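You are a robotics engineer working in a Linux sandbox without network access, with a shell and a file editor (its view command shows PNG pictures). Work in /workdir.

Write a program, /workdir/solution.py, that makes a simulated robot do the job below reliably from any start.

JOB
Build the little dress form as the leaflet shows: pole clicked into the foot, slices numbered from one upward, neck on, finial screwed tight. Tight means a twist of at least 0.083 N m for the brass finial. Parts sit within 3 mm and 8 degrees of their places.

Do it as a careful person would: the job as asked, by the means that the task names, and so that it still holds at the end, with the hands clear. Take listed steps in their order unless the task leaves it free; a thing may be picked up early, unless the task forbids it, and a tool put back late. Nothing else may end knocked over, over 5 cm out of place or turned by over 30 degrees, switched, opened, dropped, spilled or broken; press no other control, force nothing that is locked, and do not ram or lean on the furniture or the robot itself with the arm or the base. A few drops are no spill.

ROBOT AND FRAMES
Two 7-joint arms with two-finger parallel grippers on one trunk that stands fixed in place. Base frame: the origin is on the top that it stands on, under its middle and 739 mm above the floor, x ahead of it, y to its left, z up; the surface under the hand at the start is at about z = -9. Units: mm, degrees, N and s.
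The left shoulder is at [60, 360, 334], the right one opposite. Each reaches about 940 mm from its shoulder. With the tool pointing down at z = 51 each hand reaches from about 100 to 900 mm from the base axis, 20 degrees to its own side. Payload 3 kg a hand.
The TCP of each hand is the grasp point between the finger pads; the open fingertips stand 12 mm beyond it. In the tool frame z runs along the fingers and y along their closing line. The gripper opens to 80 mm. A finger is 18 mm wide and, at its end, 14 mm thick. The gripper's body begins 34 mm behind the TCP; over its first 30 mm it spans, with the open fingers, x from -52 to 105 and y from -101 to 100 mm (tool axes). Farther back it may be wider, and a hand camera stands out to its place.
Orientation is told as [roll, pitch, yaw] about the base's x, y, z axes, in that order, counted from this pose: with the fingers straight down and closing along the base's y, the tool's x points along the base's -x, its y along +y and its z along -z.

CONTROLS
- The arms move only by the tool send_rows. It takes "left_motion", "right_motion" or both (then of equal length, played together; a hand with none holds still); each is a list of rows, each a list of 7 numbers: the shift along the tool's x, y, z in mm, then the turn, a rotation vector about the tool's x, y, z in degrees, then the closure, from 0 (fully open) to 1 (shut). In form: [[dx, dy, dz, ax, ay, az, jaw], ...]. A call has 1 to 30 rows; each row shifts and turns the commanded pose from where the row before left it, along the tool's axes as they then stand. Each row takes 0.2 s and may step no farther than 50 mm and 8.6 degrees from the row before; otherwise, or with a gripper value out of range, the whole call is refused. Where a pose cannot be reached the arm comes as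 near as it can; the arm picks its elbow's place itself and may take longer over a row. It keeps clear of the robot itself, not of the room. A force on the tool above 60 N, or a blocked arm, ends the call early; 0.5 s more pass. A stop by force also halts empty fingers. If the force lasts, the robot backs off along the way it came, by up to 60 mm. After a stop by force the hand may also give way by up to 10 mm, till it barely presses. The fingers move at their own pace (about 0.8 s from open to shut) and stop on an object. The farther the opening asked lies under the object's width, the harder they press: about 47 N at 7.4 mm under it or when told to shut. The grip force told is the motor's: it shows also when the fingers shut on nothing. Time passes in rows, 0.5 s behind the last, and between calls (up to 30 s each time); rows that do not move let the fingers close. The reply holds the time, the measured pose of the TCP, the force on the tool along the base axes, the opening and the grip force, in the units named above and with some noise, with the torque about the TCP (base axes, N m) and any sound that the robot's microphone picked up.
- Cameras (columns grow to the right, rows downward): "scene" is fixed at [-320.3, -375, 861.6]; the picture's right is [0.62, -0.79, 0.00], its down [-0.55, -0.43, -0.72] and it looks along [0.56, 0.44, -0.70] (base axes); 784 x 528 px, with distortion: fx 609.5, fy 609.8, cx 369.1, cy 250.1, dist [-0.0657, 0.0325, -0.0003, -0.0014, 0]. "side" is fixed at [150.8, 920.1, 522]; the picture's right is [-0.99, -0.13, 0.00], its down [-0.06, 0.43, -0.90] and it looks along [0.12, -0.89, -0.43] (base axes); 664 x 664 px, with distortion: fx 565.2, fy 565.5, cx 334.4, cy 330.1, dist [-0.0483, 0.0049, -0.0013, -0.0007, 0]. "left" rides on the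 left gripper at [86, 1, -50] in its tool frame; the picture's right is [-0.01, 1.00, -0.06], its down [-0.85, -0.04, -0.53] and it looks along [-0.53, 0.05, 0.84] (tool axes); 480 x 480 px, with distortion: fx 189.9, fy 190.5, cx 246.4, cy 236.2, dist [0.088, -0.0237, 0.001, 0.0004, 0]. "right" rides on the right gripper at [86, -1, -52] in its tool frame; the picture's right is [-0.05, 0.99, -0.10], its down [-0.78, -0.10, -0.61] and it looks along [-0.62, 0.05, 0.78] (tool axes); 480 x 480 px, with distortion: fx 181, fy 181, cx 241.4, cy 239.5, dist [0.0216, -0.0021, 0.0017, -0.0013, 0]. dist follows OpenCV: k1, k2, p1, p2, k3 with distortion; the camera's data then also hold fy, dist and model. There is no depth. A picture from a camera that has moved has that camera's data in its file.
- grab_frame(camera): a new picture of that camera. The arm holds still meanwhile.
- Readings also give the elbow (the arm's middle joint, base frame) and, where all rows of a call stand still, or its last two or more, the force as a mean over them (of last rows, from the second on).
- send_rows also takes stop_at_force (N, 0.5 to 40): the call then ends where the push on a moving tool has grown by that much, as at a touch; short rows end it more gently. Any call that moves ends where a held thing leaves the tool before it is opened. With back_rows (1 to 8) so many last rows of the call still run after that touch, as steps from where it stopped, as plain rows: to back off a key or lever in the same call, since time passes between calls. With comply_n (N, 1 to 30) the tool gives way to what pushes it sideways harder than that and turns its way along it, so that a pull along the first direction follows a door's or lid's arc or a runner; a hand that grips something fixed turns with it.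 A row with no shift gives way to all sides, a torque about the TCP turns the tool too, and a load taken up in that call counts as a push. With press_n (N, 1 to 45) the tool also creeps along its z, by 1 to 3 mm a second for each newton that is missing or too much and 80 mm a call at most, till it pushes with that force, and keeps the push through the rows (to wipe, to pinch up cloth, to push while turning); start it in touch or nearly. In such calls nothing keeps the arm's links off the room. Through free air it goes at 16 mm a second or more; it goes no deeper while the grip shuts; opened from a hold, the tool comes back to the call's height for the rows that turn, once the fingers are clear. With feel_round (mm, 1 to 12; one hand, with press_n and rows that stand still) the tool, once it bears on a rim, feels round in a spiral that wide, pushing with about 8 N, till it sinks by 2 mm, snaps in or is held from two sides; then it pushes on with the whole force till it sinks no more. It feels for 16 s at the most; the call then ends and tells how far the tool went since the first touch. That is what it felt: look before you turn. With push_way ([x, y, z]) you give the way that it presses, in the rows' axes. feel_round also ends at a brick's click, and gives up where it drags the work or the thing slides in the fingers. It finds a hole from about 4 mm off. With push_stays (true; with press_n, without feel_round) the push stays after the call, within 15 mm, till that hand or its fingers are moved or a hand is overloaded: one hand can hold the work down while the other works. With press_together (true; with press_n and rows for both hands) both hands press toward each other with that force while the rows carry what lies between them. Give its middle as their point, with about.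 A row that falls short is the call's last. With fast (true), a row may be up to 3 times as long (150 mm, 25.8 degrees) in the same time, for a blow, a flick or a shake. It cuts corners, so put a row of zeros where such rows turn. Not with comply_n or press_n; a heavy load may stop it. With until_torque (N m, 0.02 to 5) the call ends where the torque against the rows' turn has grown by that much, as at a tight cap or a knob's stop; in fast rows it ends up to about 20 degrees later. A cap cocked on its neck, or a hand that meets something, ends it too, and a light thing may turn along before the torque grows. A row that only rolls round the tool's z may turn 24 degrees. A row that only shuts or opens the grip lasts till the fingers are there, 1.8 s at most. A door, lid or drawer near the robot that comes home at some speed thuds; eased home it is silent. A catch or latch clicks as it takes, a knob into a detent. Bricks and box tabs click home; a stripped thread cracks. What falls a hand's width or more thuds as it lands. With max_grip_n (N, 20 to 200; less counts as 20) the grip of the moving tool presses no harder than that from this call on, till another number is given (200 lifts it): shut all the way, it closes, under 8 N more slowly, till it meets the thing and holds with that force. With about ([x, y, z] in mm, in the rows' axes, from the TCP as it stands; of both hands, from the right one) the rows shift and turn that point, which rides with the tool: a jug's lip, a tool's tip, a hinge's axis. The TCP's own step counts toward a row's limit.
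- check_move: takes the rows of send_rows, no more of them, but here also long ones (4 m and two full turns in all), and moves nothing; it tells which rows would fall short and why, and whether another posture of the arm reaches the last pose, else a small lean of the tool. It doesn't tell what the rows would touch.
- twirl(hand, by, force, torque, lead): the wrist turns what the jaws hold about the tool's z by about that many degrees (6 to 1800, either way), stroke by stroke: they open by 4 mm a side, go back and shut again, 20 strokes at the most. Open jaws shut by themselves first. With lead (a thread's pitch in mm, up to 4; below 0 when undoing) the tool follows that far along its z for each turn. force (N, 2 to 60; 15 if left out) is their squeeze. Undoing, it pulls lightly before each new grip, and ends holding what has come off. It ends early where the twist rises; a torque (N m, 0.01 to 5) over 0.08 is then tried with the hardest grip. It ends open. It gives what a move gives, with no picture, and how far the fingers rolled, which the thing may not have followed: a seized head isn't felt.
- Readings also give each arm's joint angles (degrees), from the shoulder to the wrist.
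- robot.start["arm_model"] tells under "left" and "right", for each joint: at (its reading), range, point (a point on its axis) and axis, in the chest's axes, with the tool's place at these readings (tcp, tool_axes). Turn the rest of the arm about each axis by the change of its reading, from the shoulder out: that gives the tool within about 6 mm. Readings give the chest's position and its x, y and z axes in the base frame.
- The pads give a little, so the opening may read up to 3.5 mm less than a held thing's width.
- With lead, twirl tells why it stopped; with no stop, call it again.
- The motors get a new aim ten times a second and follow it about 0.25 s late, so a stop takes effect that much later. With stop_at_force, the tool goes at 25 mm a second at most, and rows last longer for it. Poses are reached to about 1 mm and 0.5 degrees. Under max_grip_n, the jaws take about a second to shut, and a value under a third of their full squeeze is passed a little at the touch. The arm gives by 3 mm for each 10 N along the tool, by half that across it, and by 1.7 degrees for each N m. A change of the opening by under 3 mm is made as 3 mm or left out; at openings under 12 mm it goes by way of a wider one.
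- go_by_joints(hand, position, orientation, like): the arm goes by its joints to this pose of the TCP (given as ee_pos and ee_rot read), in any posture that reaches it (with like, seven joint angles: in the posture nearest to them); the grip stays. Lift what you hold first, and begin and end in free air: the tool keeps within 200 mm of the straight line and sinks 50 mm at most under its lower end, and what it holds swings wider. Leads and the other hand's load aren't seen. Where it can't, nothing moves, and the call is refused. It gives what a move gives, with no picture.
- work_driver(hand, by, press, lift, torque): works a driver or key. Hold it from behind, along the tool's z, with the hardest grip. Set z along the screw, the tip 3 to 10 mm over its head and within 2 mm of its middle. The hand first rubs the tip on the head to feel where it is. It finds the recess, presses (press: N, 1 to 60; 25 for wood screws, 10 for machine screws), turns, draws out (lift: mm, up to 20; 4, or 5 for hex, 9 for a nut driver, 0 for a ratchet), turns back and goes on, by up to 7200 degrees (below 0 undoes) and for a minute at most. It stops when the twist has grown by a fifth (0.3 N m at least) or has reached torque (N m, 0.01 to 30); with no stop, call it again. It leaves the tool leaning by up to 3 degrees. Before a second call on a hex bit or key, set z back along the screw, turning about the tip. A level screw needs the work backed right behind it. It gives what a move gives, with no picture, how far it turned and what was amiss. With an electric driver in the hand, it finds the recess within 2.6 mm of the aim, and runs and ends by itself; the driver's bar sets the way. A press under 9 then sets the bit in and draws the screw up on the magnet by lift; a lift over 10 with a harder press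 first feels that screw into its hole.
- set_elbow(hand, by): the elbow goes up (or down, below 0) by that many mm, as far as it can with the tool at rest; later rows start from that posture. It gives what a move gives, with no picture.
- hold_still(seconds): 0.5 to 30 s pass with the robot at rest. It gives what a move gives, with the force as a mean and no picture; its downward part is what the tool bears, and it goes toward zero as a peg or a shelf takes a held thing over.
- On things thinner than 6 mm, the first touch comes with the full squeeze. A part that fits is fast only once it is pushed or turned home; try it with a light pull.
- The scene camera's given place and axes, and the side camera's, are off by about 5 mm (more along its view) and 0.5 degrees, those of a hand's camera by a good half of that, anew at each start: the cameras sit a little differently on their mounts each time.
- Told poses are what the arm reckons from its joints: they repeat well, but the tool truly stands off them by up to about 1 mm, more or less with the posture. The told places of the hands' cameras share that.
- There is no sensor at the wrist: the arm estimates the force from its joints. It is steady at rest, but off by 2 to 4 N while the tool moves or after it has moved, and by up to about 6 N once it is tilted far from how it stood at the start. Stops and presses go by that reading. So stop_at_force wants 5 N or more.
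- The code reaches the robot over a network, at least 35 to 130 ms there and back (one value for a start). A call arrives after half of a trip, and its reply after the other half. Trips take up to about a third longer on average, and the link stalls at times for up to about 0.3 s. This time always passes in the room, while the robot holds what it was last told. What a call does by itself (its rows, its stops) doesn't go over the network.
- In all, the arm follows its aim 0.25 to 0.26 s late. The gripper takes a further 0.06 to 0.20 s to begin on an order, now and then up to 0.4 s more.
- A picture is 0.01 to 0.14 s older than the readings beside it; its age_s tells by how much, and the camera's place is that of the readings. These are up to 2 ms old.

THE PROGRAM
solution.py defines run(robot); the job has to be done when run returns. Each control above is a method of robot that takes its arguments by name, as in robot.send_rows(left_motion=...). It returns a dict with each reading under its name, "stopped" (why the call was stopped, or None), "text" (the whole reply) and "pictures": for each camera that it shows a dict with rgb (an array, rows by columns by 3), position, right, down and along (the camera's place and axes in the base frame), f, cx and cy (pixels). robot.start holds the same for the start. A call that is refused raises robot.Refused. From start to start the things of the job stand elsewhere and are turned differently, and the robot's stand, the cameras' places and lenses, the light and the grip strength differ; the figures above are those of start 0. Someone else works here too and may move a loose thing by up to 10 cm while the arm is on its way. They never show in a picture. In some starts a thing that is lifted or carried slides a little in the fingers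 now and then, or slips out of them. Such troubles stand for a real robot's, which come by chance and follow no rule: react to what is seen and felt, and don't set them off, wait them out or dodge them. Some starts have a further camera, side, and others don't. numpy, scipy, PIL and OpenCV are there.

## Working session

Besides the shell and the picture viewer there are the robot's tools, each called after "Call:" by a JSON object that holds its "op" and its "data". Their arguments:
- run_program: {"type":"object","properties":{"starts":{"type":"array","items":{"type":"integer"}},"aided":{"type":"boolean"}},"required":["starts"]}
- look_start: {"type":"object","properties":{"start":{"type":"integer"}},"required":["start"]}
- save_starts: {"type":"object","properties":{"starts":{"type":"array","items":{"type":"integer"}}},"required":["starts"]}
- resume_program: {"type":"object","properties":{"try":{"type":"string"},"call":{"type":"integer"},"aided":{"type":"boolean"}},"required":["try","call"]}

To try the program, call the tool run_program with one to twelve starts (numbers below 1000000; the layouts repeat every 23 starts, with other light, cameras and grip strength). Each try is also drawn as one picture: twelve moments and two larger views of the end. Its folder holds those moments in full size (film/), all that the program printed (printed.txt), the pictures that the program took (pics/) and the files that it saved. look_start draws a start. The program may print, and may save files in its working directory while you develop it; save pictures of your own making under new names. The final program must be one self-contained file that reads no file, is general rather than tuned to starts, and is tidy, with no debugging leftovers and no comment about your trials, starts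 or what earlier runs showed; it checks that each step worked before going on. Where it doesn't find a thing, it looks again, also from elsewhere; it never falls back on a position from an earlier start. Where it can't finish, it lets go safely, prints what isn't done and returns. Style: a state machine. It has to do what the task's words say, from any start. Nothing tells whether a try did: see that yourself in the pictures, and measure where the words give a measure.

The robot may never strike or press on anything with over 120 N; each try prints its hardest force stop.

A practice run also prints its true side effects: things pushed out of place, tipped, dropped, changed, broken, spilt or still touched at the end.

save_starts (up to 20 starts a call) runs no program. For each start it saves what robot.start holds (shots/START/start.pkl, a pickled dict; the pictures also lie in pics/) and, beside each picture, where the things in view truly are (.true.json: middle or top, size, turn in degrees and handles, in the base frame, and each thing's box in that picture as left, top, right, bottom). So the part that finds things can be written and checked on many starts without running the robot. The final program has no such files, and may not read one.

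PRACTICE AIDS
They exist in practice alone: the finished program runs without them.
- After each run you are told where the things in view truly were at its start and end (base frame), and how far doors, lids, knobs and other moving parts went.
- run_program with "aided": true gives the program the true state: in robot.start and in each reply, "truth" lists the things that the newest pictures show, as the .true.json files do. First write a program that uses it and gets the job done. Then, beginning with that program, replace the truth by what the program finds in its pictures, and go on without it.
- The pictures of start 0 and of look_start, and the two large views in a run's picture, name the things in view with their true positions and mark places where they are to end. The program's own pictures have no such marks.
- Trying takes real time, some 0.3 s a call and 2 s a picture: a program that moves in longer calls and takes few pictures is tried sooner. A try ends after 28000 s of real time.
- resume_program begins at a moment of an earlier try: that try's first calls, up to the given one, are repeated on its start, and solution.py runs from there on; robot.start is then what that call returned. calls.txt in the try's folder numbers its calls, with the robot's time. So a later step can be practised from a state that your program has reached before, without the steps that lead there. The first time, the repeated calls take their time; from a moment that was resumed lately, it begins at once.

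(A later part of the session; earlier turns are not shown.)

```bash
cd /workdir && cat src/50_room.py src/55_grips.py
```

```text
# ---------------------------------------------------------------- the room and the ways through it

class Trouble(Exception):
    """A step did not go as it should."""


def block(name, xs, ys, zs, T=np.eye(4)):
    return Body(name, Shape([Solid(corners(xs, ys, zs))]), T)


class Room:
    """What is known of everything that the arms have to keep clear of."""

    GIVE = 3.0  # surfaces count as this much lower, so that fingertips may come down close to them

    def __init__(self, shoulders):
        self.things = {}
        self.table, self.board, self.scale = 0.0, None, 1.0
        self.plates = [(shoulder + [-30, 0, -333], (132, 98)) for shoulder in shoulders]
        post = Shape([Solid(disc(55, -20, 16), disc(52, 64, 16)), Solid(corners([-115, 66], [-28, 28], [86, 101]), disc(32, 64, 16)),
                      Solid(disc(20, 100, 16), disc(20, 700, 16) - [150, 0, 0])])
        base = Shape([Solid(disc(104, -333, 32), disc(104, -185, 32), disc(75, -155, 32))])
        self.stand = [Body("stand", post, np.eye(4))] + [Body("stand", base, pose(shoulder)) for shoulder in shoulders] + [
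            block("plate", [-a, a], [-b, b], [-20, -self.GIVE], pose(top)) for top, (a, b) in self.plates]
        self.around = [block("bench", [100, 800], [-700, 700], [-20, 195]),
                       Body("bench", Shape([Solid(corners([500, 800], [-700, 700], [195]),
                                                  corners([550, 800], [-700, 700], [275]))]), np.eye(4)),
                       block("wall", [-800, 800], [-900, -490], [-20, 1200]),
                       block("shelf", [330, 900], [-900, 900], [790, 1200])]

    def furnish(self, board, scale):
        """Sets the table, the walls and the shelf by the work board. Its x points away from the robot."""
        self.board, self.scale, self.table = board, scale, board[2, 3] - BOARD[2] * scale
        depth, length = BOARD[:2] * scale
        self.around = [block("table", [-900, 900], [-1200, 1200], [-200, -BOARD[2] * scale - self.GIVE], board),
                       block("board", [-depth, depth], [-length, length], [-20, -self.GIVE], board),
                       block("wall", [-900, 900], [-1200, -635], [-20, 1200], board),
                       block("wall", [350, 900], [-1200, 1200], [-20, 1200], board),
                       block("shelf", [20, 900], [-1200, 1200], [795, 1200], board)]

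    def others(self, name):
        return [body for other, body in self.things.items() if other != name]

    def over_board(self, points, rim):
        return (np.abs(apply(inv(self.board), points)[..., :2]) < BOARD[:2] * self.scale + rim).all(-1)

    def near_board(self, points, rim):
        return points[self.over_board(points, rim)]

    def floor(self, points, rim=3.0):
        """The height of the table, board or plate under each point, their rims taken so much farther out."""
        heights = np.full(points.shape[:-1], self.table)
        heights[self.over_board(points, rim)] = self.board[2, 3]
        for top, size in self.plates:
            heights[(np.abs(points - top)[..., :2] < np.add(size, rim)).all(-1)] = top[2]
        return heights

    def gaps(self, middles, radii, skip=()):
        """The least gap between each set of balls and the room."""
        bodies = self.stand + self.around + [body for name, body in self.things.items() if name not in skip]
        return np.min([body.gap(middles, radii).min(-1) for body in bodies], 0)


class Arm:
    """One arm: its readings, its moves, and the planning of them."""

    MARGIN = 16.0
    SWIVELS = (0, 20, -20, 40, -40, 60, -60)

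    def __init__(self, side, link):
        self.side, self.link = side, link
        self.outward = 1 if side == "left" else -1
        start = link.readings
        chest = pose(start["chest position"])
        chest[:3, :3] = np.transpose(start["chest axes"])
        self.chain = Chain(start["arm_model"][side], chest)
        self.eye = Eye(start["pictures"][side], self.T)
        self.palm = palm_balls(self.eye.mount[:3, 3])
        self.aim, self.opening = self.T, 80.0
        self.held = None  # the body in the fingers, with its pose in the tool's frame
        self.room = self.other = None
        self.park = tool_pose((480, 350 * self.outward, 450))
        self.park_q = self.chain.solve([self.park])[0][0]

    def reading(self, name):
        return np.array(self.link.readings[f"{self.side}_{name}"], float)

    @property
    def T(self):
        return tool_pose(self.reading("ee_pos"), self.reading("ee_rot"))

    @property
    def q(self):
        return self.reading("joint angles")

    @property
    def width(self):
        return float(self.reading("width"))

    # planning

    def hand(self, opening=None):
        """Balls that cover the hand as it is, with its load, or else bare at a given opening."""
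        groups = [finger_balls(self.width if opening is None else opening), self.palm]
        if self.held and opening is None:
            outline = self.held.world(self.held.shape.outline)
            groups.append(balls((outline, 0), (row_of(*self.held.world(np.outer([6, self.held.shape.height - 6], UP)), 12), 5)))
        return np.vstack(groups)

    def clearance(self, q, opening=None, skip=(), other_q=None):
        """The least gap between this arm and anything else, itself included, for each posture."""
        middles, radii, links = self.chain.cover(q, self.hand(opening))
        moving = links >= 2
        gaps = self.room.gaps(middles[:, moving], (radii + 8 * (links < 6))[moving], skip)
        other_q = self.other.q if other_q is None else other_q
        theirs, sizes, _ = self.other.chain.cover(other_q[None], HAND_ROUGH)
        apart = cdist(middles.reshape(-1, 3), theirs[0]).reshape(len(q), len(radii), -1) - radii[:, None] - sizes
        far, near = links >= 5, links <= 1
        own = norm(middles[:, far, None] - middles[:, None, near], axis=-1) - radii[far, None] - radii[near]
        return np.min([gaps, apart.min((1, 2)) - ROBOT_GAP, own.min((1, 2)) - ROBOT_GAP], 0)

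    def postures(self, paths, **options):
        """For each path of tool poses: the best posture at each pose, its least clearance, and the cost of the swivel."""
        paths = np.asarray(paths)
        best = np.zeros((*paths.shape[:2], 7)), np.full(len(paths), -99.0), np.zeros(len(paths))
        merit = np.full(len(paths), -99.0)
        for swivel in self.SWIVELS:
            cost = abs(swivel) / 8
            todo = np.flatnonzero(merit < self.MARGIN + 4 - cost)
            if not len(todo):
                break
            q, spare = self.chain.solve(paths[todo].reshape(-1, 4, 4), swivel)
            q, spare = q.reshape(len(todo), -1, 7), spare.reshape(len(todo), -1).min(1)
            good = (spare > 1.5) & (np.abs(np.diff(q, axis=1)) < 100).all((1, 2))
            if good.any():
                todo, q, spare = todo[good], q[good], spare[good]
                gaps = self.clearance(q.reshape(-1, 7), **options).reshape(len(todo), -1).min(1)
                worth = np.minimum(gaps, self.MARGIN + 4) - cost - np.maximum(8 - spare, 0)
                better = worth > merit[todo]
                merit[todo[better]] = worth[better]
                for store, values in zip(best, (q, gaps, np.full(len(todo), cost))):
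                    store[todo[better]] = values[better]
        return best

    def stations(self, ends, breadth):
        """Clear postures over and around two end postures; a greater breadth gives more, and more varied ones."""
        chance, poses = np.random.default_rng(breadth), []
        for T in self.chain.forward(ends):
            inward, yaw = np.array([340 - T[0, 3], -T[1, 3], 0]), yaw_of(T @ DOWN)
            for rise, share in product((0, 50, 110, 180, 260), (0, 0.3, 0.65)):
                if rise or share:
                    poses.append(moved(T if rise < 100 else tool_pose(T[:3, 3], (0, 0, yaw)), share * inward + [0, 0, rise]))
            for _ in range(40 * breadth):
                shift = chance.normal(0, 60, 3) + chance.random() * inward + [0, 0, chance.uniform(0, 260)]
                poses.append(tool_pose(T[:3, 3] + shift, (0, 0, yaw + chance.normal(0, 40))))
                poses.append(moved(T, chance.normal(0, 35, 3) + [0, 0, 30]))
        q, gaps, _ = self.postures(np.array([T for T in poses if T[2, 3] < 480])[:, None])
        return q[gaps > self.MARGIN, 0]

    def route(self, goal, barred, breadth=0):
        """Postures that lead from here to a goal posture with straight joint moves between them."""
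        ends = np.array([self.q, goal])
        nodes = np.vstack([ends, self.stations(ends, breadth)])
        slack = np.minimum(self.clearance(nodes) - 3, self.MARGIN)
        costs = 25 + norm((nodes[:, None] - nodes) * [1, 1, 0.5, 1, 0.3, 0.3, 0.3], axis=-1)
        for a, b in barred:
            costs[np.ix_(np.abs(nodes - a).max(1) < 6, np.abs(nodes - b).max(1) < 6)] = np.inf
        checked = set()
        while len(checked) < 400:
            lengths, before = dijkstra(costs, indices=0, return_predecessors=True)
            if np.isinf(lengths[1]):
                break
            path = [1]
            while path[0]:
                path.insert(0, before[path[0]])
            hops = set(zip(path, path[1:])) - checked
            if not hops:
                return nodes[path[1:]]
            for a, b in hops:
                share = np.linspace(0, 1, int(costs[a, b] / 2.5))
                least = np.minimum(slack[a] + 25 * share, slack[b] + 25 * (1 - share)).clip(max=self.MARGIN - 3)
                if (self.clearance(nodes[a] + share[:, None] * (nodes[b] - nodes[a])) < least).any():
                    costs[a, b] = np.inf
                checked.add((a, b))
        if breadth < 2:
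            return self.route(goal, barred, breadth + 1)
        raise Trouble(f"no clear way for the {self.side} arm")

    # moving

    def travel(self, T, q=None):
        """Goes through free air to a tool pose."""
        if q is None:
            q, gaps, _ = self.postures([[T]])
            if gaps[0] < 3:
                raise Trouble(f"no room for the {self.side} arm")
            q = q[0, 0]
        barred = []
        while len(barred) < 8:
            way = self.route(q, barred)
            for node, goal in zip(way, [*self.chain.forward(way)[:-1], T]):
                angles = Rotation.from_matrix((goal @ DOWN)[:3, :3]).as_euler("xyz", degrees=True)
                try:
                    reply = self.link.call("go_by_joints", hand=self.side, position=goal[:3, 3].tolist(),
                                           orientation=angles.tolist(), like=node.tolist())
                except self.link.robot.Refused:
                    barred.append((self.q, node))
                    break
                self.aim = self.T if reply["stopped"] else goal
                if reply["stopped"]:
                    raise Trouble(f"the {self.side} arm was stopped on its way")
            else:
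                return
        raise Trouble(f"the {self.side} arm was refused its way")

    def rows(self, rows, **options):
        """Sends rows of shift and turn at the present opening, and tells whether they were stopped or fell short."""
        jaw = 1 - self.opening / 80
        for first in range(0, len(rows), 30):
            motion = [[*map(float, row), jaw] for row in rows[first:first + 30]]
            reply = self.link.call("send_rows", **{f"{self.side}_motion": motion}, **options)
            if reply["stopped"] or "out of reach" in reply["text"]:
                self.aim = self.T
                return True
            for row in motion:
                self.aim = self.aim @ nudge(np.r_[row[:3], np.radians(row[3:6])])
        return False

    def slide(self, T, step=20.0, **options):
        """Goes straight to a tool pose, and tells whether it was stopped on the way."""
        shift, turn = np.split(between(self.aim, T), 2)
        count = int(max(norm(shift) / step, np.degrees(norm(turn)) / 6)) + 1
        turned = Rotation.from_rotvec(np.arange(count)[:, None] * turn / count)
        return self.rows(np.c_[turned.inv().apply(shift / count), np.tile(np.degrees(turn) / count, (count, 1))], **options)

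    def rise(self, height, step=20.0, **options):
        return self.slide(moved(self.aim, (0, 0, height)), step, **options)

    def slide_exactly(self, T):
        """Goes straight to a tool pose, and tries again while the readings say that it stands beside it."""
        for _ in range(3):
            self.slide(T)
            if flat_gap(self.T, T) < 0.6:
                break
            self.rise(3)

    def stow(self):
        if np.abs(self.q - self.park_q).max() > 10:
            self.travel(self.park, self.park_q)

    def set_jaws(self, opening):
        self.opening = float(np.clip(opening, 0, 80))
        self.rows(np.zeros((3, 6)))

    def look(self):
        return View(self.link.robot.grab_frame(camera=self.side)["pictures"][self.side], self.eye, self.width)


class Link:
    """The robot, with its newest readings and the sounds that it has heard."""

    def __init__(self, robot):
        self.robot, self.readings, self.sounds = robot, dict(robot.start), ""

    def call(self, control, **arguments):
        reply = getattr(self.robot, control)(**arguments)
        self.readings.update(reply)
        self.sounds += str(reply.get("heard", ""))
        return reply


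# ---------------------------------------------------------------- choosing grips

PAD = pose((0, 0, -6))  # the TCP, seen from the middle of the part of the pads that is used


@cache
def grips(name):
    """Ways to hold a part: the pads' poses in its frame, its width between them, and how awkward each way is."""
    if name in SLICES:
        ways = [((shift, 0, 7.5), side + skew, abs(skew) / 2.5 + abs(shift) / 3)
                for side, skew, shift in product((0, 180), span(30, 10), (0, -12, 12))]
    elif name == "pole":
        ways = [((0, 0, 136), turn, turn % 180 / 15) for turn in range(0, 360, 90)]
    else:
        ways = [((0, 0, 7.5), turn, 0) for turn in range(0, 360, 15)]
    poses, widths, costs = [], [], []
    for (point, turn, cost), pitch in product(ways, range(0, 360, 9)):
        poses.append(tool_pose(point, (0, 0, turn)) @ pose(angles=(0, pitch, 0)))
        widths.append(2 * np.abs((SHAPES[name].outline - point) @ poses[-1][:3, 1]).max())
        costs.append(cost + abs(wrap(pitch)) / 6)
    return np.array(poses), np.array(widths), np.array(costs)


def finger_dip(room, tools, opening):
    """How far the fingers at each tool pose would come below a hair's breadth over the floor."""
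    fingers = np.vstack([finger_balls(opening), finger_balls(opening - 14)])
    middles = fingers[:, :3] @ tools[:, :3, :3].transpose(0, 2, 1) + tools[:, None, :3, 3]
    return (room.floor(middles) + 1.3 + fingers[:, 3] - middles[..., 2]).max(1).clip(min=0)


def way_out(tool):
    """The tool's poses from a grip up to free air."""
    lifted = moved(tool, (0, 0, 32))
    return [tool, lifted, lifted @ pose((0, 0, -30))]


class Grip(NamedTuple):
    arm: Arm
    pads: np.ndarray  # in the part's frame
    opening: float
    q: np.ndarray  # the posture in free air over the part

    def tool(self, body):
        tool = body.T @ self.pads @ PAD
        return moved(tool, (0, 0, finger_dip(self.arm.room, tool[None], self.opening)[0]))


def mount_ways(arm, form, held):
    """For each way round that a held part fits the form: the tool's poses to look from, at the entry, and at depth."""
    entry = SOCKET if held.name == "pole" else TIP
    depth = 3 if held.name == "finial" else min(40 - tilt_of(held.T) / 4, (entry - SEATS[held.name] - 1) * form.scale)
    aside = held.shape.outline[:, 0].max() + 24
    ways = []
    for turn in range(0, 360, 30 if held.name == "finial" else 180):
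        tool = form.T @ pose((0, 0, entry * form.scale), (0, 0, turn)) @ inv(held.T)
        back = tool[:3, :3] @ arm.eye.mount[:3, 3] * [-1, -1, 0]
        ways.append([moved(tool, aside * back / norm(back) + [0, 0, 14]), tool, moved(tool, (0, 0, -depth))])
    return ways


def strain(gaps, costs):
    """What it costs to take ways with these clearances."""
    return np.where(gaps > 3, costs + np.maximum(8 - gaps, 0) / 2, np.inf)


def mount_costs(arm, form, loads, opening):
    """How awkward it is to put a part on the form, for each way that the hand may hold it."""
    ways = np.array([mount_ways(arm, form, held) for held in loads])
    _, gaps, costs = arm.postures(ways.reshape(-1, 3, 4, 4), opening=opening, other_q=arm.other.park_q)
    costs = strain(gaps, costs).reshape(len(loads), -1).min(1)
    return np.where([can_mount(held) for held in loads], costs, np.inf)


def can_mount(held):
    """The finial has to be turned, so it must lie along the tool."""
    return held.T[2, 2] < -np.cos(np.radians(4 if held.name == "finial" else 75))


def choose_grip(arms, room, body, shunned=()):
    """The handiest grip on a part, if possible one with which it can go straight onto the form; None if there is none."""
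    pads, widths, costs = grips(body.name)
    pads = pads.copy()
    pads[:, :3, 3] *= body.scale
    openings = np.minimum(np.ceil((widths * body.scale + 12) / 4) * 4, 80)
    tools = body.T @ pads @ PAD
    slants = np.degrees(np.arccos(-tools[:, 2, 2].clip(-1, 1)))
    costs = costs + slants / 12 + sum(8 * (np.abs(pads - grip.pads)[:, :3, :3].max((1, 2)) < 0.3) for grip in shunned)
    usable = (slants < 50) & (np.abs(tools[:, 2, 1]) < 0.4) & (openings > widths * body.scale + 6)
    batches = []
    for opening in np.unique(openings[usable]):
        which = np.flatnonzero(usable & (openings == opening))
        dips = finger_dip(room, tools[which], opening)
        tools[which, 2, 3] += dips
        costs[which] += dips ** 2 / 3
        for arm in arms:
            hand = arm.hand(opening)
            middles = hand[:, :3] @ tools[which, :3, :3].transpose(0, 2, 1) + tools[which, None, :3, 3]
            clear = which[(dips < 6.5) & (room.gaps(middles, hand[:, 3]) > 3)]
            clear = clear[np.argsort(costs[clear])]
            extra = 1.5 * (np.abs(arm.q - arm.park_q).max() < 10) + (body.T[1, 3] * arm.outward < 0)
            batches += [(costs[clear[k]] + extra, extra, arm, opening, clear[k:k + 16]) for k in range(0, len(clear), 16)]
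    best, least = None, np.inf
    for bound, extra, arm, opening, which in sorted(batches, key=lambda batch: batch[0]):
        if bound > least - 2:
            break
        q, gaps, swivels = arm.postures([way_out(tool) for tool in tools[which]], opening=opening, other_q=arm.other.park_q)
        totals = extra + costs[which] + strain(gaps, swivels)
        fair = totals < least
        if fair.any():
            loads = [body.at(inv(tool) @ body.T) for tool in tools[which[fair]]]
            totals[fair] += np.minimum(mount_costs(arm, room.things["form"], loads, opening), 20)
            k = totals.argmin()
            if totals[k] < least:
                best, least = Grip(arm, pads[which[k]], opening, q[k, -1]), totals[k]
    choose_grip.cost = least
    return best


def cheapest(arm, ways, costs, **options):
    """Of ways that are each worth a cost, the best that an arm can take: its cost, its number and its last posture."""
    order, best = np.argsort(costs), (np.inf, None, None)
    for which in np.split(order, range(24, len(order), 24)):
        if not len(which) or costs[which[0]] > best[0] - 2:
            break
        q, gaps, swivels = arm.postures([ways[k] for k in which], **options)
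        totals = np.take(costs, which) + strain(gaps, swivels)
        if totals.min() < best[0]:
            best = totals.min(), which[totals.argmin()], q[totals.argmin(), -1]
    return best


def choose_rest(arm, room):
    """Where the hand can lay its load down as upright as may be, with room around: the tool's pose, and a posture over it."""
    held, opening = arm.held, min(80, arm.width + 14)
    if held.name == "pole":
        places = [(room.things["holder"].T @ pose(4 * UP, (0, 0, turn)), 0) for turn in (0, 180)]
    else:
        spots = apply(room.board, corners(span(80, 20), span(270, 30), [0]))
        space = np.min([body.gap(spots + 8 * UP) for body in room.things.values()], 0)
        cramp = np.maximum(130 - room.gaps(spots[:, None] + 140 * UP, np.zeros(1)), 0)
        cramp += 3 * np.maximum(75 - space, 0) + norm(spots - arm.T[:3, 3], axis=1) / 5 + 1000 * (space < 48)
        places = [(pose(spots[k], (0, 0, turn)), cramp[k] / 10) for k in np.argsort(cramp)[:30:3] for turn in range(0, 360, 45)]
    tools, costs = [], []
    for (place, cost), lean in product(places, (0, 15, 30, 45, 58, 70)):
        tool = place @ inv(held.T)
        axis = np.cross(UP, tool[:3, 2])
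        if lean <= np.degrees(np.arccos(-tool[2, 2].clip(-1, 1))):
            body = held.at(place.copy())
            body.T[:3, :3] = Rotation.from_rotvec(lean * axis / max(norm(axis), 1e-9), degrees=True).as_matrix() @ place[:3, :3]
            tools.append(moved(body.T, (place[2, 3] - body.world(held.shape.outline)[:, 2].min()) * UP) @ inv(held.T))
            costs.append(cost + lean / 2)
    tools = [moved(tool, dip * UP) for tool, dip in zip(tools, finger_dip(room, np.array(tools), opening))]
    _, k, q = cheapest(arm, [way_out(tool) for tool in tools], costs, opening=opening)
    if k is None:
        raise Trouble(f"no place to lay {title(held.name)} down")
    return tools[k], q


def choose_drag(arms, room, body):
    """How shut fingertips on a part's top can draw it to where it can be gripped: the arm, its poses and a posture."""
    ends = []
    for length, heading in product((30, 55, 80, 110, 150), disc(1, 0, 16)):
        track = row_of(body.world(body.shape.outline), body.world(body.shape.outline) + length * heading, 8).reshape(-1, 3)
        if (room.floor(track, 0) < track[:, 2] + 2).all() and min(other.gap(track).min() for other in room.others(body.name)) > 4:
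            end = moved(body.T, length * heading)
            tools = [end @ tool_pose(14 * UP, (0, 0, turn)) @ pose(angles=(0, pitch, 0))
                     for turn, pitch in product((0, 180, 20, -20, 160, 200), (0, 20, -20))]
            dips = finger_dip(room, np.array(tools), 70)
            ways = [way_out(moved(tool, dip * UP)) for tool, dip in zip(tools, dips)]
            cost = min(cheapest(arm, ways, dips ** 2 / 3 + np.arange(len(ways)) / 2, opening=70, skip=[body.name],
                                other_q=arm.other.park_q)[0] for arm in arms)
            ends.append((min(cost, 60 + flat_gap(end, room.board) / 5) + length / 15, length * heading))
    for _, shift in sorted(ends, key=lambda end: end[0])[:6]:
        ways, costs = [], []
        for turn, pitch in product(range(0, 360, 20), span(40, 10)):
            tool = tool_pose(body.world(body.shape.height * UP), (0, pitch, turn)) @ pose(-12 * UP)
            tool = moved(tool, 9 * abs(np.sin(np.radians(pitch))) * UP)
            ways.append([moved(tool, shift + 40 * UP), moved(tool, shift), tool, moved(tool, 40 * UP)])
            costs.append(abs(pitch) / 4)
        options = [(*cheapest(arm, ways, costs, opening=0, skip=[body.name], other_q=arm.other.park_q), arm) for arm in arms]
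        cost, k, q, arm = min(options, key=lambda option: option[0])
        if k is not None:
            return arm, ways[k][::-1], q
    raise Trouble(f"no hand can get at {title(body.name)}")


def title(name):
    return f"slice {name}" if name in SLICES else f"the {name}"
```

```bash
cd /workdir && cat dev/wrap.py dev/deploy.sh py dev/vt.py dev/t_load.py; cat runs/019_start2/log.txt | cut -c1-220 | tail -150 | head -5; ls runs | tail
```

```text
# ---- dev wrapper
DEBUG = True
import builtins
_out=None
def print(*a):
    global _out
    if _out is None: _out=open('log.txt','w')
    builtins.print(*a,file=_out,flush=True)
    t=str(a[0])
    if t[:1].isupper(): builtins.print(*a)
import pickle, time, traceback
np.set_printoptions(precision=2, suppress=True, linewidth=170)
def key_(n):
    for i,k in enumerate(['one','two','three','four','five','six','seven','eight']):
        if n==f'number {k} slice': return i+1
    return n.split()[-1]
def pack(r):
    r=dict(r); r['pictures']={k:{**p,'rgb':cv2.imencode('.png',p['rgb'],[cv2.IMWRITE_PNG_COMPRESSION,1])[1]} for k,p in r.get('pictures',{}).items()}
    return r
class Spy:
    def __init__(s,robot):
        s.r=robot; s.Refused=robot.Refused; s.start=robot.start; s.n=0; s.pics=0; s.truth={}
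        s.f=None if 'replay' in vars(type(robot)) else open('log.pkl','wb'); s.put(('start',{},pack(robot.start)))
    def put(s,x):
        if s.f: pickle.dump(x,s.f); s.f.flush()
    def __getattr__(s,name):
        def call(**kw):
            s.n+=1
            try: r=getattr(s.r,name)(**kw)
            except s.Refused as e:
                s.put((name,kw,str(e))); print('   !refused',s.n,name,str(e)[:110]); raise
            s.put((name,kw,pack(r))); s.pics+=name=='grab_frame'
            for t in r.get('truth',[]) if name=='grab_frame' else []: s.truth[key_(t['name'])]=t
            odd=[l[:90] for l in r['text'].split('\n') if l.startswith(('heard','stopped','fingers rolled')) or 'leant' in l or 'short' in l]
            if odd: print('   !',s.n,name,odd)
            return r
        return call
def _state(name):
    old=getattr(Builder,name)
    def new(self):
        spy=self.link.robot; t=time.process_time()
        print(f"{name} {ORDER[min(self.count,10)]} call {spy.n} pic {spy.pics} t {self.link.readings['clock']}")
        spy.put(('state',name,dict(count=self.count,arm=self.arm.side,things={k:(b.T,b.scale) for k,b in self.room.things.items()},board=self.room.board,scale=self.room.scale,
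            eyes=[a.eye.error.copy() for a in self.arms],casts=[a.eye.cast for a in self.arms],held=self.arm.held and (self.arm.held.name,self.arm.held.T),way=self.way,surveys=self.surveys,aims=[(a.aim,a.opening) for a in self.arms])))
        try: return old(self)
        finally:
            a=self.arm
            if name=='survey':
                print('   eyes',[a.eye.error[:3] for a in self.arms],'scale %.3f'%self.room.scale,'cpu %.0f'%(time.process_time()-t),{k:round(np.degrees(np.arccos(b.T[2,2].clip(-1,1)))) for k,b in self.room.things.items() if b.T[2,2]<.9995})
                E=[b.world(b.shape.height/2*UP)-spy.truth[k]['centre'] for k,b in self.room.things.items() if k in spy.truth and k in ORDER]
                if E: print('   err mean',np.mean(E,0),'max',np.abs(E).max(0))
            if name in('fetch','line_up') and a.held:
                H=DOWN@a.held.T
                print('   held',a.side,H[:3,3],Rotation.from_matrix(H[:3,:3]).as_euler('xyz',degrees=True).round(1),'w',a.width,'tool',a.reading('ee_pos'),a.reading('ee_rot'))
            if name=='line_up' and self.way: print('   hover off',(a.T-self.way[1])[:3,3],'form',self.form.T[:3,3],'%.1f'%yaw_of(self.form.T),[spy.truth['foot'][k] for k in('centre','yaw')] if 'foot' in spy.truth else '')
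    setattr(Builder,name,new)
for _s in State:
    if _s is not State.DONE: _state(_s.name.lower())
_lower=Builder.lower
def _low(self,*a):
    d=_lower(self,*a); print('   lowered %.1f'%d,'F',self.arm.reading('wrist_force'),'off',(self.arm.T-self.way[1])[:2,3]); return d
Builder.lower=_low
_run=run
def run(robot):
    try: _run(Spy(robot))
    except Exception: print(traceback.format_exc())
#!/bin/sh
cd /workdir; cat src/*.py dev/wrap.py "$@" > solution.py; python3 -m py_compile solution.py && wc -l solution.py
#!/bin/sh
# dev helper: build, then run python code from stdin with the dev tools loaded
cd /workdir; rm -f pics/a.png; dev/build.sh
{ echo "import sys; sys.path.insert(0,'/workdir/dev')"; echo "from vt import *"; echo "np.set_printoptions(precision=2,suppress=True,linewidth=170)"; cat; } > /tmp/t_$$.py
OMP_NUM_THREADS=1 OPENBLAS_NUM_THREADS=1 python3 /tmp/t_$$.py "$@"
import sys; sys.path.insert(0,'/workdir/dev')
from sol import *
import sol, pickle, time
from data import load, key, surveys
def eyes_of(st): return {s:Eye(st['pictures'][s],tool_pose(st[s+'_ee_pos'],st[s+'_ee_rot'])) for s in ('left','right')}
def views_of(d,eyes=None):
    eyes=eyes or eyes_of(d['start'])
    return [View(p,eyes[s],v.get('opening',80)) for v in d['views'] for s,p in v['pictures'].items()]
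def true_bodies(T):
    sc=T['board']['size'][0]/656 if 'board' in T else T['pole']['size'][2]/167.2
    B={}
    for k,t in T.items():
        if k not in SHAPES or k in ('board','leaflet'): continue
        z=t['foot_top_z'][0] if t['tilt']<1 else t['centre'][2]-SHAPES[k].height*sc/2
        B[k]=Body(k,SHAPES[k],pose([*t['centre'][:2],z],(0,0,t['yaw'])),sc)
    B['holder']=Body('holder',SHAPES['holder'],moved(B['pole'].T,(0,0,-4)),sc)
    return B
def draw(view,bodies,centre=None,half=60,size=300,others=(),dots=True):
    c=view.project(np.array(centre,float))[0] if centre is not None else np.array([240,240.])
    k=size/(2*half); M=np.array([[k,0,size/2-k*c[0]],[0,k,size/2-k*c[1]]])
    im=cv2.warpAffine(view.image.astype('u1'),M,(size,size),flags=cv2.INTER_CUBIC)
    for b in bodies if dots else []:
        e=Edges(view,b,[*bodies,*others])
        if not len(e): continue
        pts,px,n,_=e.geometry(view,b); off,tr=e.match(view,px,n,2)
        for p,o,t in zip(px@M[:,:2].T+M[:,2],off,tr):
            cv2.circle(im,tuple((p*8).astype(int)),6,(0,255,0) if abs(o)<.8 and t>.3 else (255,0,0),-1,cv2.LINE_AA,3)
    return im
def near(view,b,size=300,**kw):
    c=b.world(np.array([0,0,b.shape.height/2])); r=norm(b.shape.points-[0,0,b.shape.height/2],axis=1).max()
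    half=1.25*r*view.focal[0]/max(30,(c-view.place)@view.T[:3,2])
    return draw(view,[b],c,half,size,**kw)
def save(ims,cols,name='a'):
    ims=list(ims)+[ims[0]*0]*(-len(ims)%cols)
    cv2.imwrite(f'/workdir/pics/{name}.png',np.vstack([np.hstack(ims[i:i+cols]) for i in range(0,len(ims),cols)])[...,::-1])
def label(im,t):
    cv2.putText(im,str(t),(3,14),0,.45,(255,255,0),1,cv2.LINE_AA); return im
def close(run='014_start35'):
    d=pickle.load(open(f'/workdir/runs/{run}/close.pkl','rb')); V=views_of(d); B=true_bodies(d['T'])
    return d,V,B
def near_views(V,b,n=3):
    c=b.world(np.array([[0,0,b.shape.height*(.9 if b.name=='pole' else .5)]]))
    return sorted([v for v in V if v.shows(c)[0] and np.abs(v.project(c)[0]-240).max()<190],key=lambda v:norm(v.place-c))[:n]
def stock(V,verbose=False):
    room=Room([np.array([60,360,334.]),np.array([60,-360,334.])])
    board=find_board(V); room.furnish(board.T,board.scale)
    foot=room.things['foot']=find_foot(V,room)
    T=board.T@pose(HOLDER_ON_BOARD*board.scale,(0,0,90))
    room.things['holder']=Body('holder',SHAPES['holder'],T,board.scale)
    room.things['pole']=Body('pole',SHAPES['pole'],moved(T,(0,0,4)),board.scale)
    room.things['leaflet']=find_leaflet(V,room)
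    room.things.update(find_parts(V,room,[*SLICES,'neck','finial']))
    bs=[board]+[b for k,b in room.things.items() if k!='leaflet']
    q=fit(bs,V,[LOOSE if tilt_of(b.T)>.5 else LEVEL for b in bs],calibrate=True,reaches=(3,3,2,2,1.5))
    room.furnish(board.T,board.scale)
    return room,{b.name:x for b,x in zip(bs,q)}
def report(s,room,q,T):
    bad=[];E=[]
    for k in [*SLICES,'neck','finial','foot','pole','leaflet']:
        b=room.things.get(k); t=T[k]
        if b is None: bad.append(f'{k} MISSING'); continue
        c=b.world(np.array([96.5,0,0] if k=='leaflet' else [0,0,b.shape.height/2])); e=c-t['centre']; dy=wrap(yaw_of(b.T)-t['yaw']-90*(k=='leaflet'),180)*(k!='finial')
        if k=='leaflet': e[2]=0
        E.append(e[2])
        if norm(e[:2])>(1.3 if k!='leaflet' else 5) or abs(e[2])>2.5 or abs(dy)>2.5 or abs(tilt_of(b.T)-t['tilt'])>2.5: bad.append(f"{k} {e.round(1)} yaw {dy:.1f} tilt {tilt_of(b.T):.0f}/{t['tilt']}")
    print(s,'dz %.1f'%np.median(E),'q',np.array([q.get(k,0) for k in [*SLICES,'neck','finial','foot','pole']]),bad)
exec(open('/workdir/dev/aid.py').read())
class Fake:
    def __init__(s,st): s.start=st
def layout_room(s):
    import json,glob
    st=pickle.load(open(f'/workdir/shots/{s}/start.pkl','rb')); T={}
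    for f in glob.glob(f'/workdir/shots/{s}/pics/*.true.json'):
        for t in json.load(open(f))['things']: T[key_(t['name'])]=t
    for k in surveys():
        if k%23==s: d=load(k); T=d['T']; st=d['start']
    link,room,L,R=make_arms(Fake(st)); true_room(room,T)
    for a in (L,R): link.readings[a.side+'_joint angles']=a.park_q
    return link,room,L,R,T
def why(arm,q,opening):
    m,r,l=arm.chain.cover(q,arm.hand(opening)); mv=l>=2; out=[]
    for b in arm.room.stand+arm.room.around+list(arm.room.things.values()):
        g=b.gap(m[:,mv],(r+8*(l<6))[mv]); i=np.unravel_index(g.argmin(),g.shape); out.append((round(g.min()),b.name,int(l[mv][i[1]]),m[:,mv][i].round().tolist()))
    th,sz,tl=arm.other.chain.cover(arm.other.park_q[None],HAND_ROUGH)
    ap=cdist(m.reshape(-1,3),th[0]).reshape(len(q),len(r),-1)-r[:,None]-sz; i=np.unravel_index(ap.argmin(),ap.shape); out.append((round(ap.min()-10),'other',int(l[i[1]]),int(tl[i[2]])))
    far,near=l>=5,l<=1; own=norm(m[:,far,None]-m[:,None,near],axis=-1)-r[far,None]-r[near]; out.append((round(own.min()-10),'own'))
    return sorted(out,key=lambda x:x[0])[:2]
def unpack(r):
    r=dict(r); r['pictures']={k:{**p,'rgb':cv2.imdecode(p['rgb'],1)} for k,p in r.get('pictures',{}).items()}
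    return r
def read_log(run):
    """list of pictures: dict(state, part, view, snap (state at its start), after (next state's snap), truth, call)"""
    import glob
    f=open(glob.glob(f'/workdir/runs/{run}/log.pkl')[0],'rb'); out=[]; rd={}; n=0; pend=[]
    while True:
        try: name,kw,r=pickle.load(f)
        except Exception: break
        if name=='start': st=unpack(r); rd.update(r); continue
        if name=='state':
            for p in pend: p['after']=r
            pend=[]; state,snap=kw,r; continue
        n+=1
        if isinstance(r,str): continue
        if name!='grab_frame': rd.update(r); continue
        side=kw['camera']; out.append(dict(state=state,part=ORDER[min(snap['count'],10)],snap=snap,after=snap,raw=r,side=side,width=rd[side+'_width'],call=n,start=st,k=len(pend),truth={key_(t['name']):t for t in r.get('truth',[])})); pend.append(out[-1])
    return out
def view_of(p,eye=None):
    if eye is None:
        eye=eyes_of(p['start'])[p['side']]; i=p['side']=='right'; eye.error=p['after']['eyes'][i].copy(); eye.cast=p['after']['casts'][i]
    return View(unpack(p['raw'])['pictures'][p['side']],eye,p['width'])
def thing_of(snap,k):
    T,sc=snap['things'][k]; return Body(k,form_shape(snap['count']) if k=='form' else SHAPES[k],T.copy(),sc)
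def held_of(snap): return Body(snap['held'][0],SHAPES[snap['held'][0]],snap['held'][1].copy(),snap['scale'])
def hs(b):
    H=DOWN@b.T; return np.r_[H[:3,3],Rotation.from_matrix(H[:3,:3]).as_euler('xyz',degrees=True)].round(1)
for run in sys.argv[1:]:
  P=read_log(run)
  for i,p in enumerate(P):
    if p['state']=='fetch' and p['k']==1:
        v=view_of(p); b=thing_of(p['snap'],p['part']); h=b.at(inv(moved(v.tool@pose((0,0,30)),-32*UP))@b.T); last=study_load(h,v); extra=''
    elif p['state']=='line_up':
        v=view_of(p); h=last; last=study_load(h,v)
        f=thing_of(p['after'],'form'); tip=Body('tip',SHAPES['tip'],f.T.copy(),f.scale)
        stack=[Body(n,SHAPES[n],f.T@pose((SEATS[n]*f.scale-1)*UP),f.scale) for n in ORDER[1:p['snap']['count']][-1:]]
        q=fit([tip],[v],[spread(1.5,.3,.02,3)],stack+[last.at(v.tool@last.T)],(4,3,2,2,1.5))[0]; d=between(f.T,tip.T); extra=f'tip {q:.2f} {tip.T[:3,3]} {yaw_of(tip.T):.1f}'
    else: continue
    b=last.at(v.tool@last.T); q=fit([b],[v],[spread(.01,.01,.01,.01)],reaches=(1.5,))[0]
    print(i,p['side'][0],p['part'],hs(last),'%.2f'%q,extra)
   load 0.87
   held right [ -1.07   0.02 -12.64] [0.9 0.5 0.2] w 52.6 tool [217.9 -55.5  74.5] [ 0.  0. 89.]
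line_up 1 call 57 pic 16 t 99.8
   load read 0.85
   load 0.88
011_start43
012_start37
013_start0
014_start35
015_start30
016_start0
017_start0
018_start0
019_start0
019_start2
```

```bash
cd /workdir && cat runs/019_start2/log.txt | cut -c1-200 | head -150; cat src/40_kinematics.py
```

```text
survey pole call 0 pic 0 t 0.0
   knob [480.  220.    8.7] [0.29, 0.61]
   knob [440.  260.    8.7] [0.94, 0.61]
   knob [295.  345.    8.7] [0.28, 0.28]
   knob [260.  402.5   8.7] [0.27, 0.3]
   knob [  87.5 -245.     8.7] [0.21, 0.24]
   knob [ 137.5 -242.5    8.7] [0.18, 0.19]
   eyes [array([ 3.62, -0.  , -3.37]), array([1.57, 1.82, 0.31])] scale 0.993 cpu 11 {8: 5}
   err mean [ 0.11 -0.31 -0.23] max [0.6  2.61 0.73]
fetch pole call 27 pic 10 t 44.0
   recognise pole 0.81
   load 0.79
   held right [  -1.09    0.09 -140.23] [  -0.1   -0.2 -179.8] w 11.2 tool [ 423.3 -167.3  206.3] [ -0.2   0.1 -87.6]
line_up pole call 36 pic 12 t 71.0
   load 0.78
   form 0.75
   held right [   0.18   -0.09 -140.29] [ -0.    0.2 179.8] w 11.2 tool [395.5 -51.5 197. ] [-0.1  0.2 -0.6]
   hover off [-0.02 -0.06  3.38] form [395.3  -51.5   -0.47] -0.5 [[395.0, -51.0, 26.0], -1.0]
plug pole call 40 pic 13 t 76.1
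   ! 41 send_rows ['stopped in row 9 (right hand): the force on the tool changed by as much as was asked; the ']
   lowered 18.9 F [-0.5 -1.3  1.9] off [ 0.08 -0.16]
   ! 43 send_rows ['heard: snap']
inspect pole call 46 pic 13 t 85.7
   recognise pole 0.84
   seat [-0.16  0.01  1.68 -0.01 -0.01  0.02]
fetch 1 call 47 pic 14 t 85.7
   recognise 1 0.95
   reads [0.92 0.19 0.85 0.15 0.82 0.18 0.85 0.17]
   load read 0.88
   load 0.87
   held right [ -1.07   0.02 -12.64] [0.9 0.5 0.2] w 52.6 tool [217.9 -55.5  74.5] [ 0.  0. 89.]
line_up 1 call 57 pic 16 t 99.8
   load read 0.85
   load 0.88
   form 0.8
   held right [ -0.99  -0.02 -12.69] [0.6 0.4 0.1] w 52.6 tool [396.  -51.2 215.8] [-0.9 -0.4 -0.4]
   hover off [-0.46 -0.08  4.04] form [395.57 -51.44  -0.44] -0.3 [[396.0, -51.0, 26.0], -1.0]
thread 1 call 62 pic 17 t 107.3
   lowered 39.2 F [ 0.4 -0.3  1. ] off [-0.46 -0.68]
inspect 1 call 65 pic 17 t 113.7
   recognise 1 0.97
   reads [0.29 0.05 0.22 0.08 0.24 0.01 0.25 0.01]
   seat [-0.88 -0.15  2.13  0.   -0.01 -0.01]
fetch 2 call 66 pic 18 t 113.7
   recognise 2 0.94
   reads [0.4  0.89 0.4  0.67 0.37 0.74 0.44 0.78]
   load read 0.69
   load 0.83
   held right [ -0.46  -0.4  -12.54] [  0.7  -0.  179.8] w 51.8 tool [ 347.8 -249.9   75.1] [   0.2    0.2 -133.8]
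line_up 2 call 76 pic 20 t 131.4
   load read 0.92
   load 0.82
   form 0.85
   held right [ -0.47  -0.28 -12.56] [  0.1   0.1 180. ] w 51.8 tool [395.6 -51.5 215.9] [  0.   0. 180.]
   hover off [0.24 0.02 4.25] form [395.9  -51.29  -0.41] -0.2 [[396.0, -51.0, 26.0], -1.0]
thread 2 call 83 pic 21 t 140.2
   lowered 39.5 F [0.7 0.  0.4] off [0.44 0.22]
inspect 2 call 86 pic 21 t 146.6
   recognise 2 0.75
   reads [0.1  0.63 0.11 0.49 0.07 0.52 0.1  0.56]
   seat [ 0.33 -0.35  0.91  0.   -0.02 -0.04]
fetch 3 call 87 pic 22 t 146.6
   recognise 3 0.92
   reads [0.88 0.16 0.97 0.12 0.92 0.16 0.88 0.15]
   ! 93 send_rows ['stopped in row 6 (right hand): the force on the tool changed by as much as was asked; the ']
FETCH: the fingers met something on the way to slice 3
recover 3 call 93 pic 23 t 156.4
survey 3 call 95 pic 23 t 159.1
   knob [480.   220.     8.65] [0.35, 0.79]
   knob [440.   260.     8.65] [0.92, 0.54]
   knob [ 137.5  -242.5     8.65] [0.2, 0.24]
   knob [292.5  345.     8.65] [0.28, 0.31]
   knob [  82.5  -220.      8.65] [0.22, 0.21]
   knob [  80.   -242.5     8.65] [0.23, 0.27]
   eyes [array([ 3.42, -0.  , -3.39]), array([1.59, 1.92, 0.36])] scale 0.992 cpu 9 {8: 5}
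   err mean [-0.09 -0.13 -0.38] max [0.49 1.38 0.82]
fetch 3 call 120 pic 33 t 200.9
   recognise 3 0.87
   reads [0.87 0.14 0.96 0.11 0.92 0.14 0.88 0.14]
   load read 0.83
   load 0.92
   held right [  0.85  -0.14 -13.88] [ 0.1 -8.5  0. ] w 47.4 tool [298.9  17.2  75.3] [-0.1  9.  88.8]
line_up 3 call 129 pic 35 t 221.7
   load read 0.83
   load 0.91
   form 0.88
   held right [  0.87  -0.14 -13.89] [-0.  -8.5  0. ] w 47.4 tool [396.7 -50.4 217.4] [ 0.   8.7 -1.7]
   hover off [-0.16  0.52  4.25] form [395.54 -51.29  -0.17] -1.8 [[396.0, -51.0, 26.0], -1.0]
thread 3 call 134 pic 36 t 229.0
   lowered 38.0 F [ 0.9 -0.6 -0.1] off [-0.26  0.02]
inspect 3 call 137 pic 36 t 235.2
   recognise 3 0.76
   reads [0.1  0.   0.09 0.   0.09 0.   0.12 0.  ]
   seat [-0.25 -0.2   1.48 -0.01  0.01  0.06]
INSPECT: slice 3 is not in its place
recover 3 call 138 pic 37 t 235.2
survey 3 call 140 pic 37 t 238.1
   knob [480.   220.     8.95] [0.37, 0.63]
   knob [440.   260.     8.95] [0.94, 0.57]
   knob [292.5  342.5    8.95] [0.23, 0.2]
   knob [260.   405.     8.95] [0.39, 0.35]
   knob [  82.5  -242.5     8.95] [0.29, 0.25]
   knob [ 137.5  -242.5     8.95] [0.2, 0.23]
   knob [  82.5  -220.      8.95] [0.2, 0.2]
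   eyes [array([ 3.32,  0.11, -3.64]), array([1.47, 1.97, 0.21])] scale 0.993 cpu 8 {8: 5, 'finial': 5}
   err mean [ 0.02  0.01 -0.04] max [0.59 0.84 1.22]
SURVEY: slice 3 is not in sight
recover 3 call 164 pic 47 t 281.0
survey 3 call 166 pic 47 t 291.1
   knob [480.   220.     8.83] [0.29, 0.64]
   knob [440.   260.     8.83] [0.94, 0.53]
   knob [295.   345.     8.83] [0.26, 0.36]
   knob [  82.5  -242.5     8.83] [0.19, 0.25]
   knob [260.   402.5    8.83] [0.25, 0.28]
   knob [ 137.5  -242.5     8.83] [0.19, 0.22]
   knob [  85.   -220.      8.83] [0.21, 0.21]
   eyes [array([ 3.6 , -0.05, -3.45]), array([1.52, 1.9 , 0.32])] scale 0.992 cpu 8 {8: 5}
   err mean [ 0.04  0.02 -0.24] max [0.61 0.85 1.14]
SURVEY: slice 3 is not in sight
recover 3 call 190 pic 57 t 333.9
survey 3 call 192 pic 57 t 343.8
   knob [480.   220.     8.56] [0.31, 0.61]
   knob [440.   262.5    8.56] [0.92, 0.56]
   knob [ 137.5  -245.      8.56] [0.14, 0.21]
   knob [292.5  345.     8.56] [0.3, 0.34]
   knob [  82.5  -242.5     8.56] [0.23, 0.3]
   knob [  82.5  -220.      8.56] [0.22, 0.22]
   knob [260.   402.5    8.56] [0.27, 0.32]
   eyes [array([ 3.52,  0.27, -3.21]), array([1.6 , 1.9 , 0.49])] scale 0.992 cpu 9 {8: 5, 'finial': 8}
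   err mean [-0.11 -0.1  -0.31] max [1.   1.21 0.78]
SURVEY: slice 3 is not in sight
recover 3 call 216 pic 67 t 386.7
survey 3 call 218 pic 67 t 397.4
   knob [480.   220.     8.45] [0.31, 0.73]
   knob [440.   262.5    8.45] [0.92, 0.49]
   knob [292.5  345.     8.45] [0.22, 0.23]
   knob [  82.5  -242.5     8.45] [0.19, 0.24]
   knob [ 137.5  -242.5     8.45] [0.18, 0.2]
   knob [  85.   -220.      8.45] [0.2, 0.19]
   eyes [array([ 3.33,  0.33, -3.2 ]), array([1.39, 1.89, 0.62])] scale 0.993 cpu 8 {8: 5}
   err mean [ 0.16 -0.18 -0.42] max [0.78 1.55 0.63]
SURVEY: slice 3 is not in sight
recover 3 call 242 pic 77 t 441.2
survey 3 call 244 pic 77 t 451.0
   knob [480.   220.     9.03] [0.34, 0.57]
   knob [440.   260.     9.03] [0.94, 0.52]
   knob [292.5  342.5    9.03] [0.26, 0.41]
   knob [  82.5  -242.5     9.03] [0.22, 0.29]
   knob [ 137.5  -242.5     9.03] [0.2, 0.25]
   knob [262.5  405.     9.03] [0.25, 0.29]
# ---------------------------------------------------------------- arm model

DOWN = np.diag([-1.0, 1.0, -1.0, 1.0])


def tool_pose(position, angles=(0, 0, 0)):
    return pose(position, angles) @ DOWN


def balls(*groups):
    """Rows of x, y, z and radius from pairs of points and their radius."""
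    return np.vstack([np.c_[np.atleast_2d(points), np.full(len(np.atleast_2d(points)), radius)]
                      for points, radius in groups])


def finger_balls(opening):
    half = opening / 2
    one = balls((corners([-7, 0, 7], [half + 2, half + 12], [10, 3, -4]), 2),
                (corners([-5, 5], [half + 10], [-12]), 7), (corners([0], [half + 15], [-25]), 12))
    return np.vstack([one, one * [1, -1, 1, 1]])


def palm_balls(camera):
    return balls((corners([-10, 10], np.linspace(-79, 79, 9), [-56, -82]), 22),
                 (corners([-9, 9], [-91, -70, 70, 91], [-44]), 10),
                 (corners([-36], [0], [-51, -75]), 17), (corners([0], [0], [-115, -140]), 47),
                 (corners([0], [-55, 55], [-125]), 35),
                 (row_of([36, 0, -76], camera, 4), 10), (camera + [5, 0, -6], 19))


HAND_ROUGH = balls((corners([0], [-60, 0, 60], [-70, -120]), 52), (corners([0], [-35, 35], [-15]), 32), ([80, 0, -60], 32))
ROBOT_GAP = 10.0


class Chain:
    """The joints and links of one arm. Joint angles are in degrees, one posture to a row."""

    def __init__(self, model, chest):
        self.rest = np.array(model["at"], float)
        self.low, self.high = np.array(model["range"], float).T
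        self.points = apply(chest, np.array(model["point"], float))
        axes = np.array(model["axis"], float) @ chest[:3, :3].T
        self.axes = axes / norm(axes, axis=1)[:, None]
        tool = pose(model["tcp"])
        tool[:3, :3] = Rotation.from_matrix(np.transpose(model["tool_axes"])).as_matrix()
        self.tool = chest @ tool
        self.shoulder = self.points[0]
        self.sense = np.sign(self.axes[0, 2])
        self.skin = self.link_balls()

    def link_balls(self):
        """Balls that cover each link at the rest posture, from the shoulder to the wrist."""
        shoulder, _, upper, elbow, wrist, _, _ = self.points
        up, across, along, hinge, ahead, inward, out = self.axes * self.sense
        neck = self.tool[:3, 3] - 207 * self.tool[:3, 2]
        return [
            balls((row_of(shoulder - 190 * up, shoulder - 90 * up, 3), 60),
                  (row_of(shoulder - 72 * across, shoulder + 72 * across, 5), 57)),
            balls((row_of(shoulder + 70 * along, upper - 110 * along, 4), 60)),
            balls((upper - 65 * along, 58), (row_of(elbow - 55 * hinge, elbow + 55 * hinge, 3), 57)),
            balls((row_of(wrist - 330 * ahead, wrist - 280 * ahead, 2), 58)),
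            balls((row_of(wrist - 230 * ahead, wrist - 185 * ahead + 15 * inward, 2), 56),
                  (row_of(wrist - 140 * ahead + 50 * inward, wrist - 45 * ahead + 85 * inward, 4), 42),
                  (row_of(wrist + 35 * inward, wrist + 75 * inward, 2), 56)),
            balls((row_of(wrist, neck, 3), 53), (neck - 35 * self.tool[:3, 2], 50))]

    def links(self, q):
        """How each link has moved from the rest posture."""
        T, out = np.eye(4), []
        for point, axis, turn in zip(self.points, self.axes, np.radians(q - self.rest).T):
            step = np.tile(np.eye(4), (len(q), 1, 1))
            step[:, :3, :3] = Rotation.from_rotvec(turn[:, None] * axis).as_matrix()
            step[:, :3, 3] = point - step[:, :3, :3] @ point
            T = T @ step
            out.append(T)
        return np.stack(out, 1)

    def forward(self, q):
        return self.links(q)[:, 6] @ self.tool

    def cover(self, q, hand):
        """The balls of the links and the hand for each posture: their middles, radii and link numbers."""
        links = self.links(q)
        links[:, 6] = links[:, 6] @ self.tool
        groups = [*self.skin, hand]
        middles = [group[:, :3] @ links[:, k, :3, :3].transpose(0, 2, 1) + links[:, k, None, :3, 3]
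                   for k, group in enumerate(groups)]
        numbers = np.concatenate([np.full(len(group), k) for k, group in enumerate(groups)])
        return np.concatenate(middles, 1), np.vstack(groups)[:, 3], numbers

    def solve(self, goals, swivel=0.0):
        """Elbow-up postures for tool poses, and how many degrees each keeps from the joints' limits."""
        goals = np.asarray(goals)
        out = goals[:, :2, 3] - self.shoulder[:2]
        bearing = np.degrees(np.arctan2(out[:, 1], out[:, 0]))
        yaw = np.degrees(np.arctan2(-goals[:, 0, 1], goals[:, 1, 1]))
        q = np.tile([0.0, 10, 0, 130, 0, 45, 0], (len(goals), 1))
        q[:, 0], q[:, 2], q[:, 6] = self.sense * bearing - swivel, swivel, self.sense * wrap(bearing - yaw)
        free = [0, 1, 3, 4, 5, 6]
        for _ in range(12):
            links = self.links(q)
            tool = links[:, 6] @ self.tool
            turn = Rotation.from_matrix(goals[:, :3, :3] @ tool[:, :3, :3].transpose(0, 2, 1)).as_rotvec()
            miss = np.c_[goals[:, :3, 3] - tool[:, :3, 3], 300 * turn]
            axes = np.einsum("nkij,kj->nki", links[:, :, :3, :3], self.axes)
            points = np.einsum("nkij,kj->nki", links[:, :, :3, :3], self.points) + links[:, :, :3, 3]
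            J = np.concatenate([np.cross(axes, tool[:, None, :3, 3] - points), 300 * axes], 2)[:, free]
            step = np.degrees(np.linalg.solve(J @ J.transpose(0, 2, 1) + 30 * np.eye(6), J @ miss[..., None]))[..., 0]
            q[:, free] += step / np.maximum(1, np.abs(step).max(1) / 25)[:, None]
        middle = (self.low[6] + self.high[6]) / 2
        q[:, 6] = middle + wrap(q[:, 6] - middle)
        spare = np.minimum(q - self.low, self.high - q).min(1)
        return q, np.where(norm(miss, axis=1) < 0.5, spare, -90)
```

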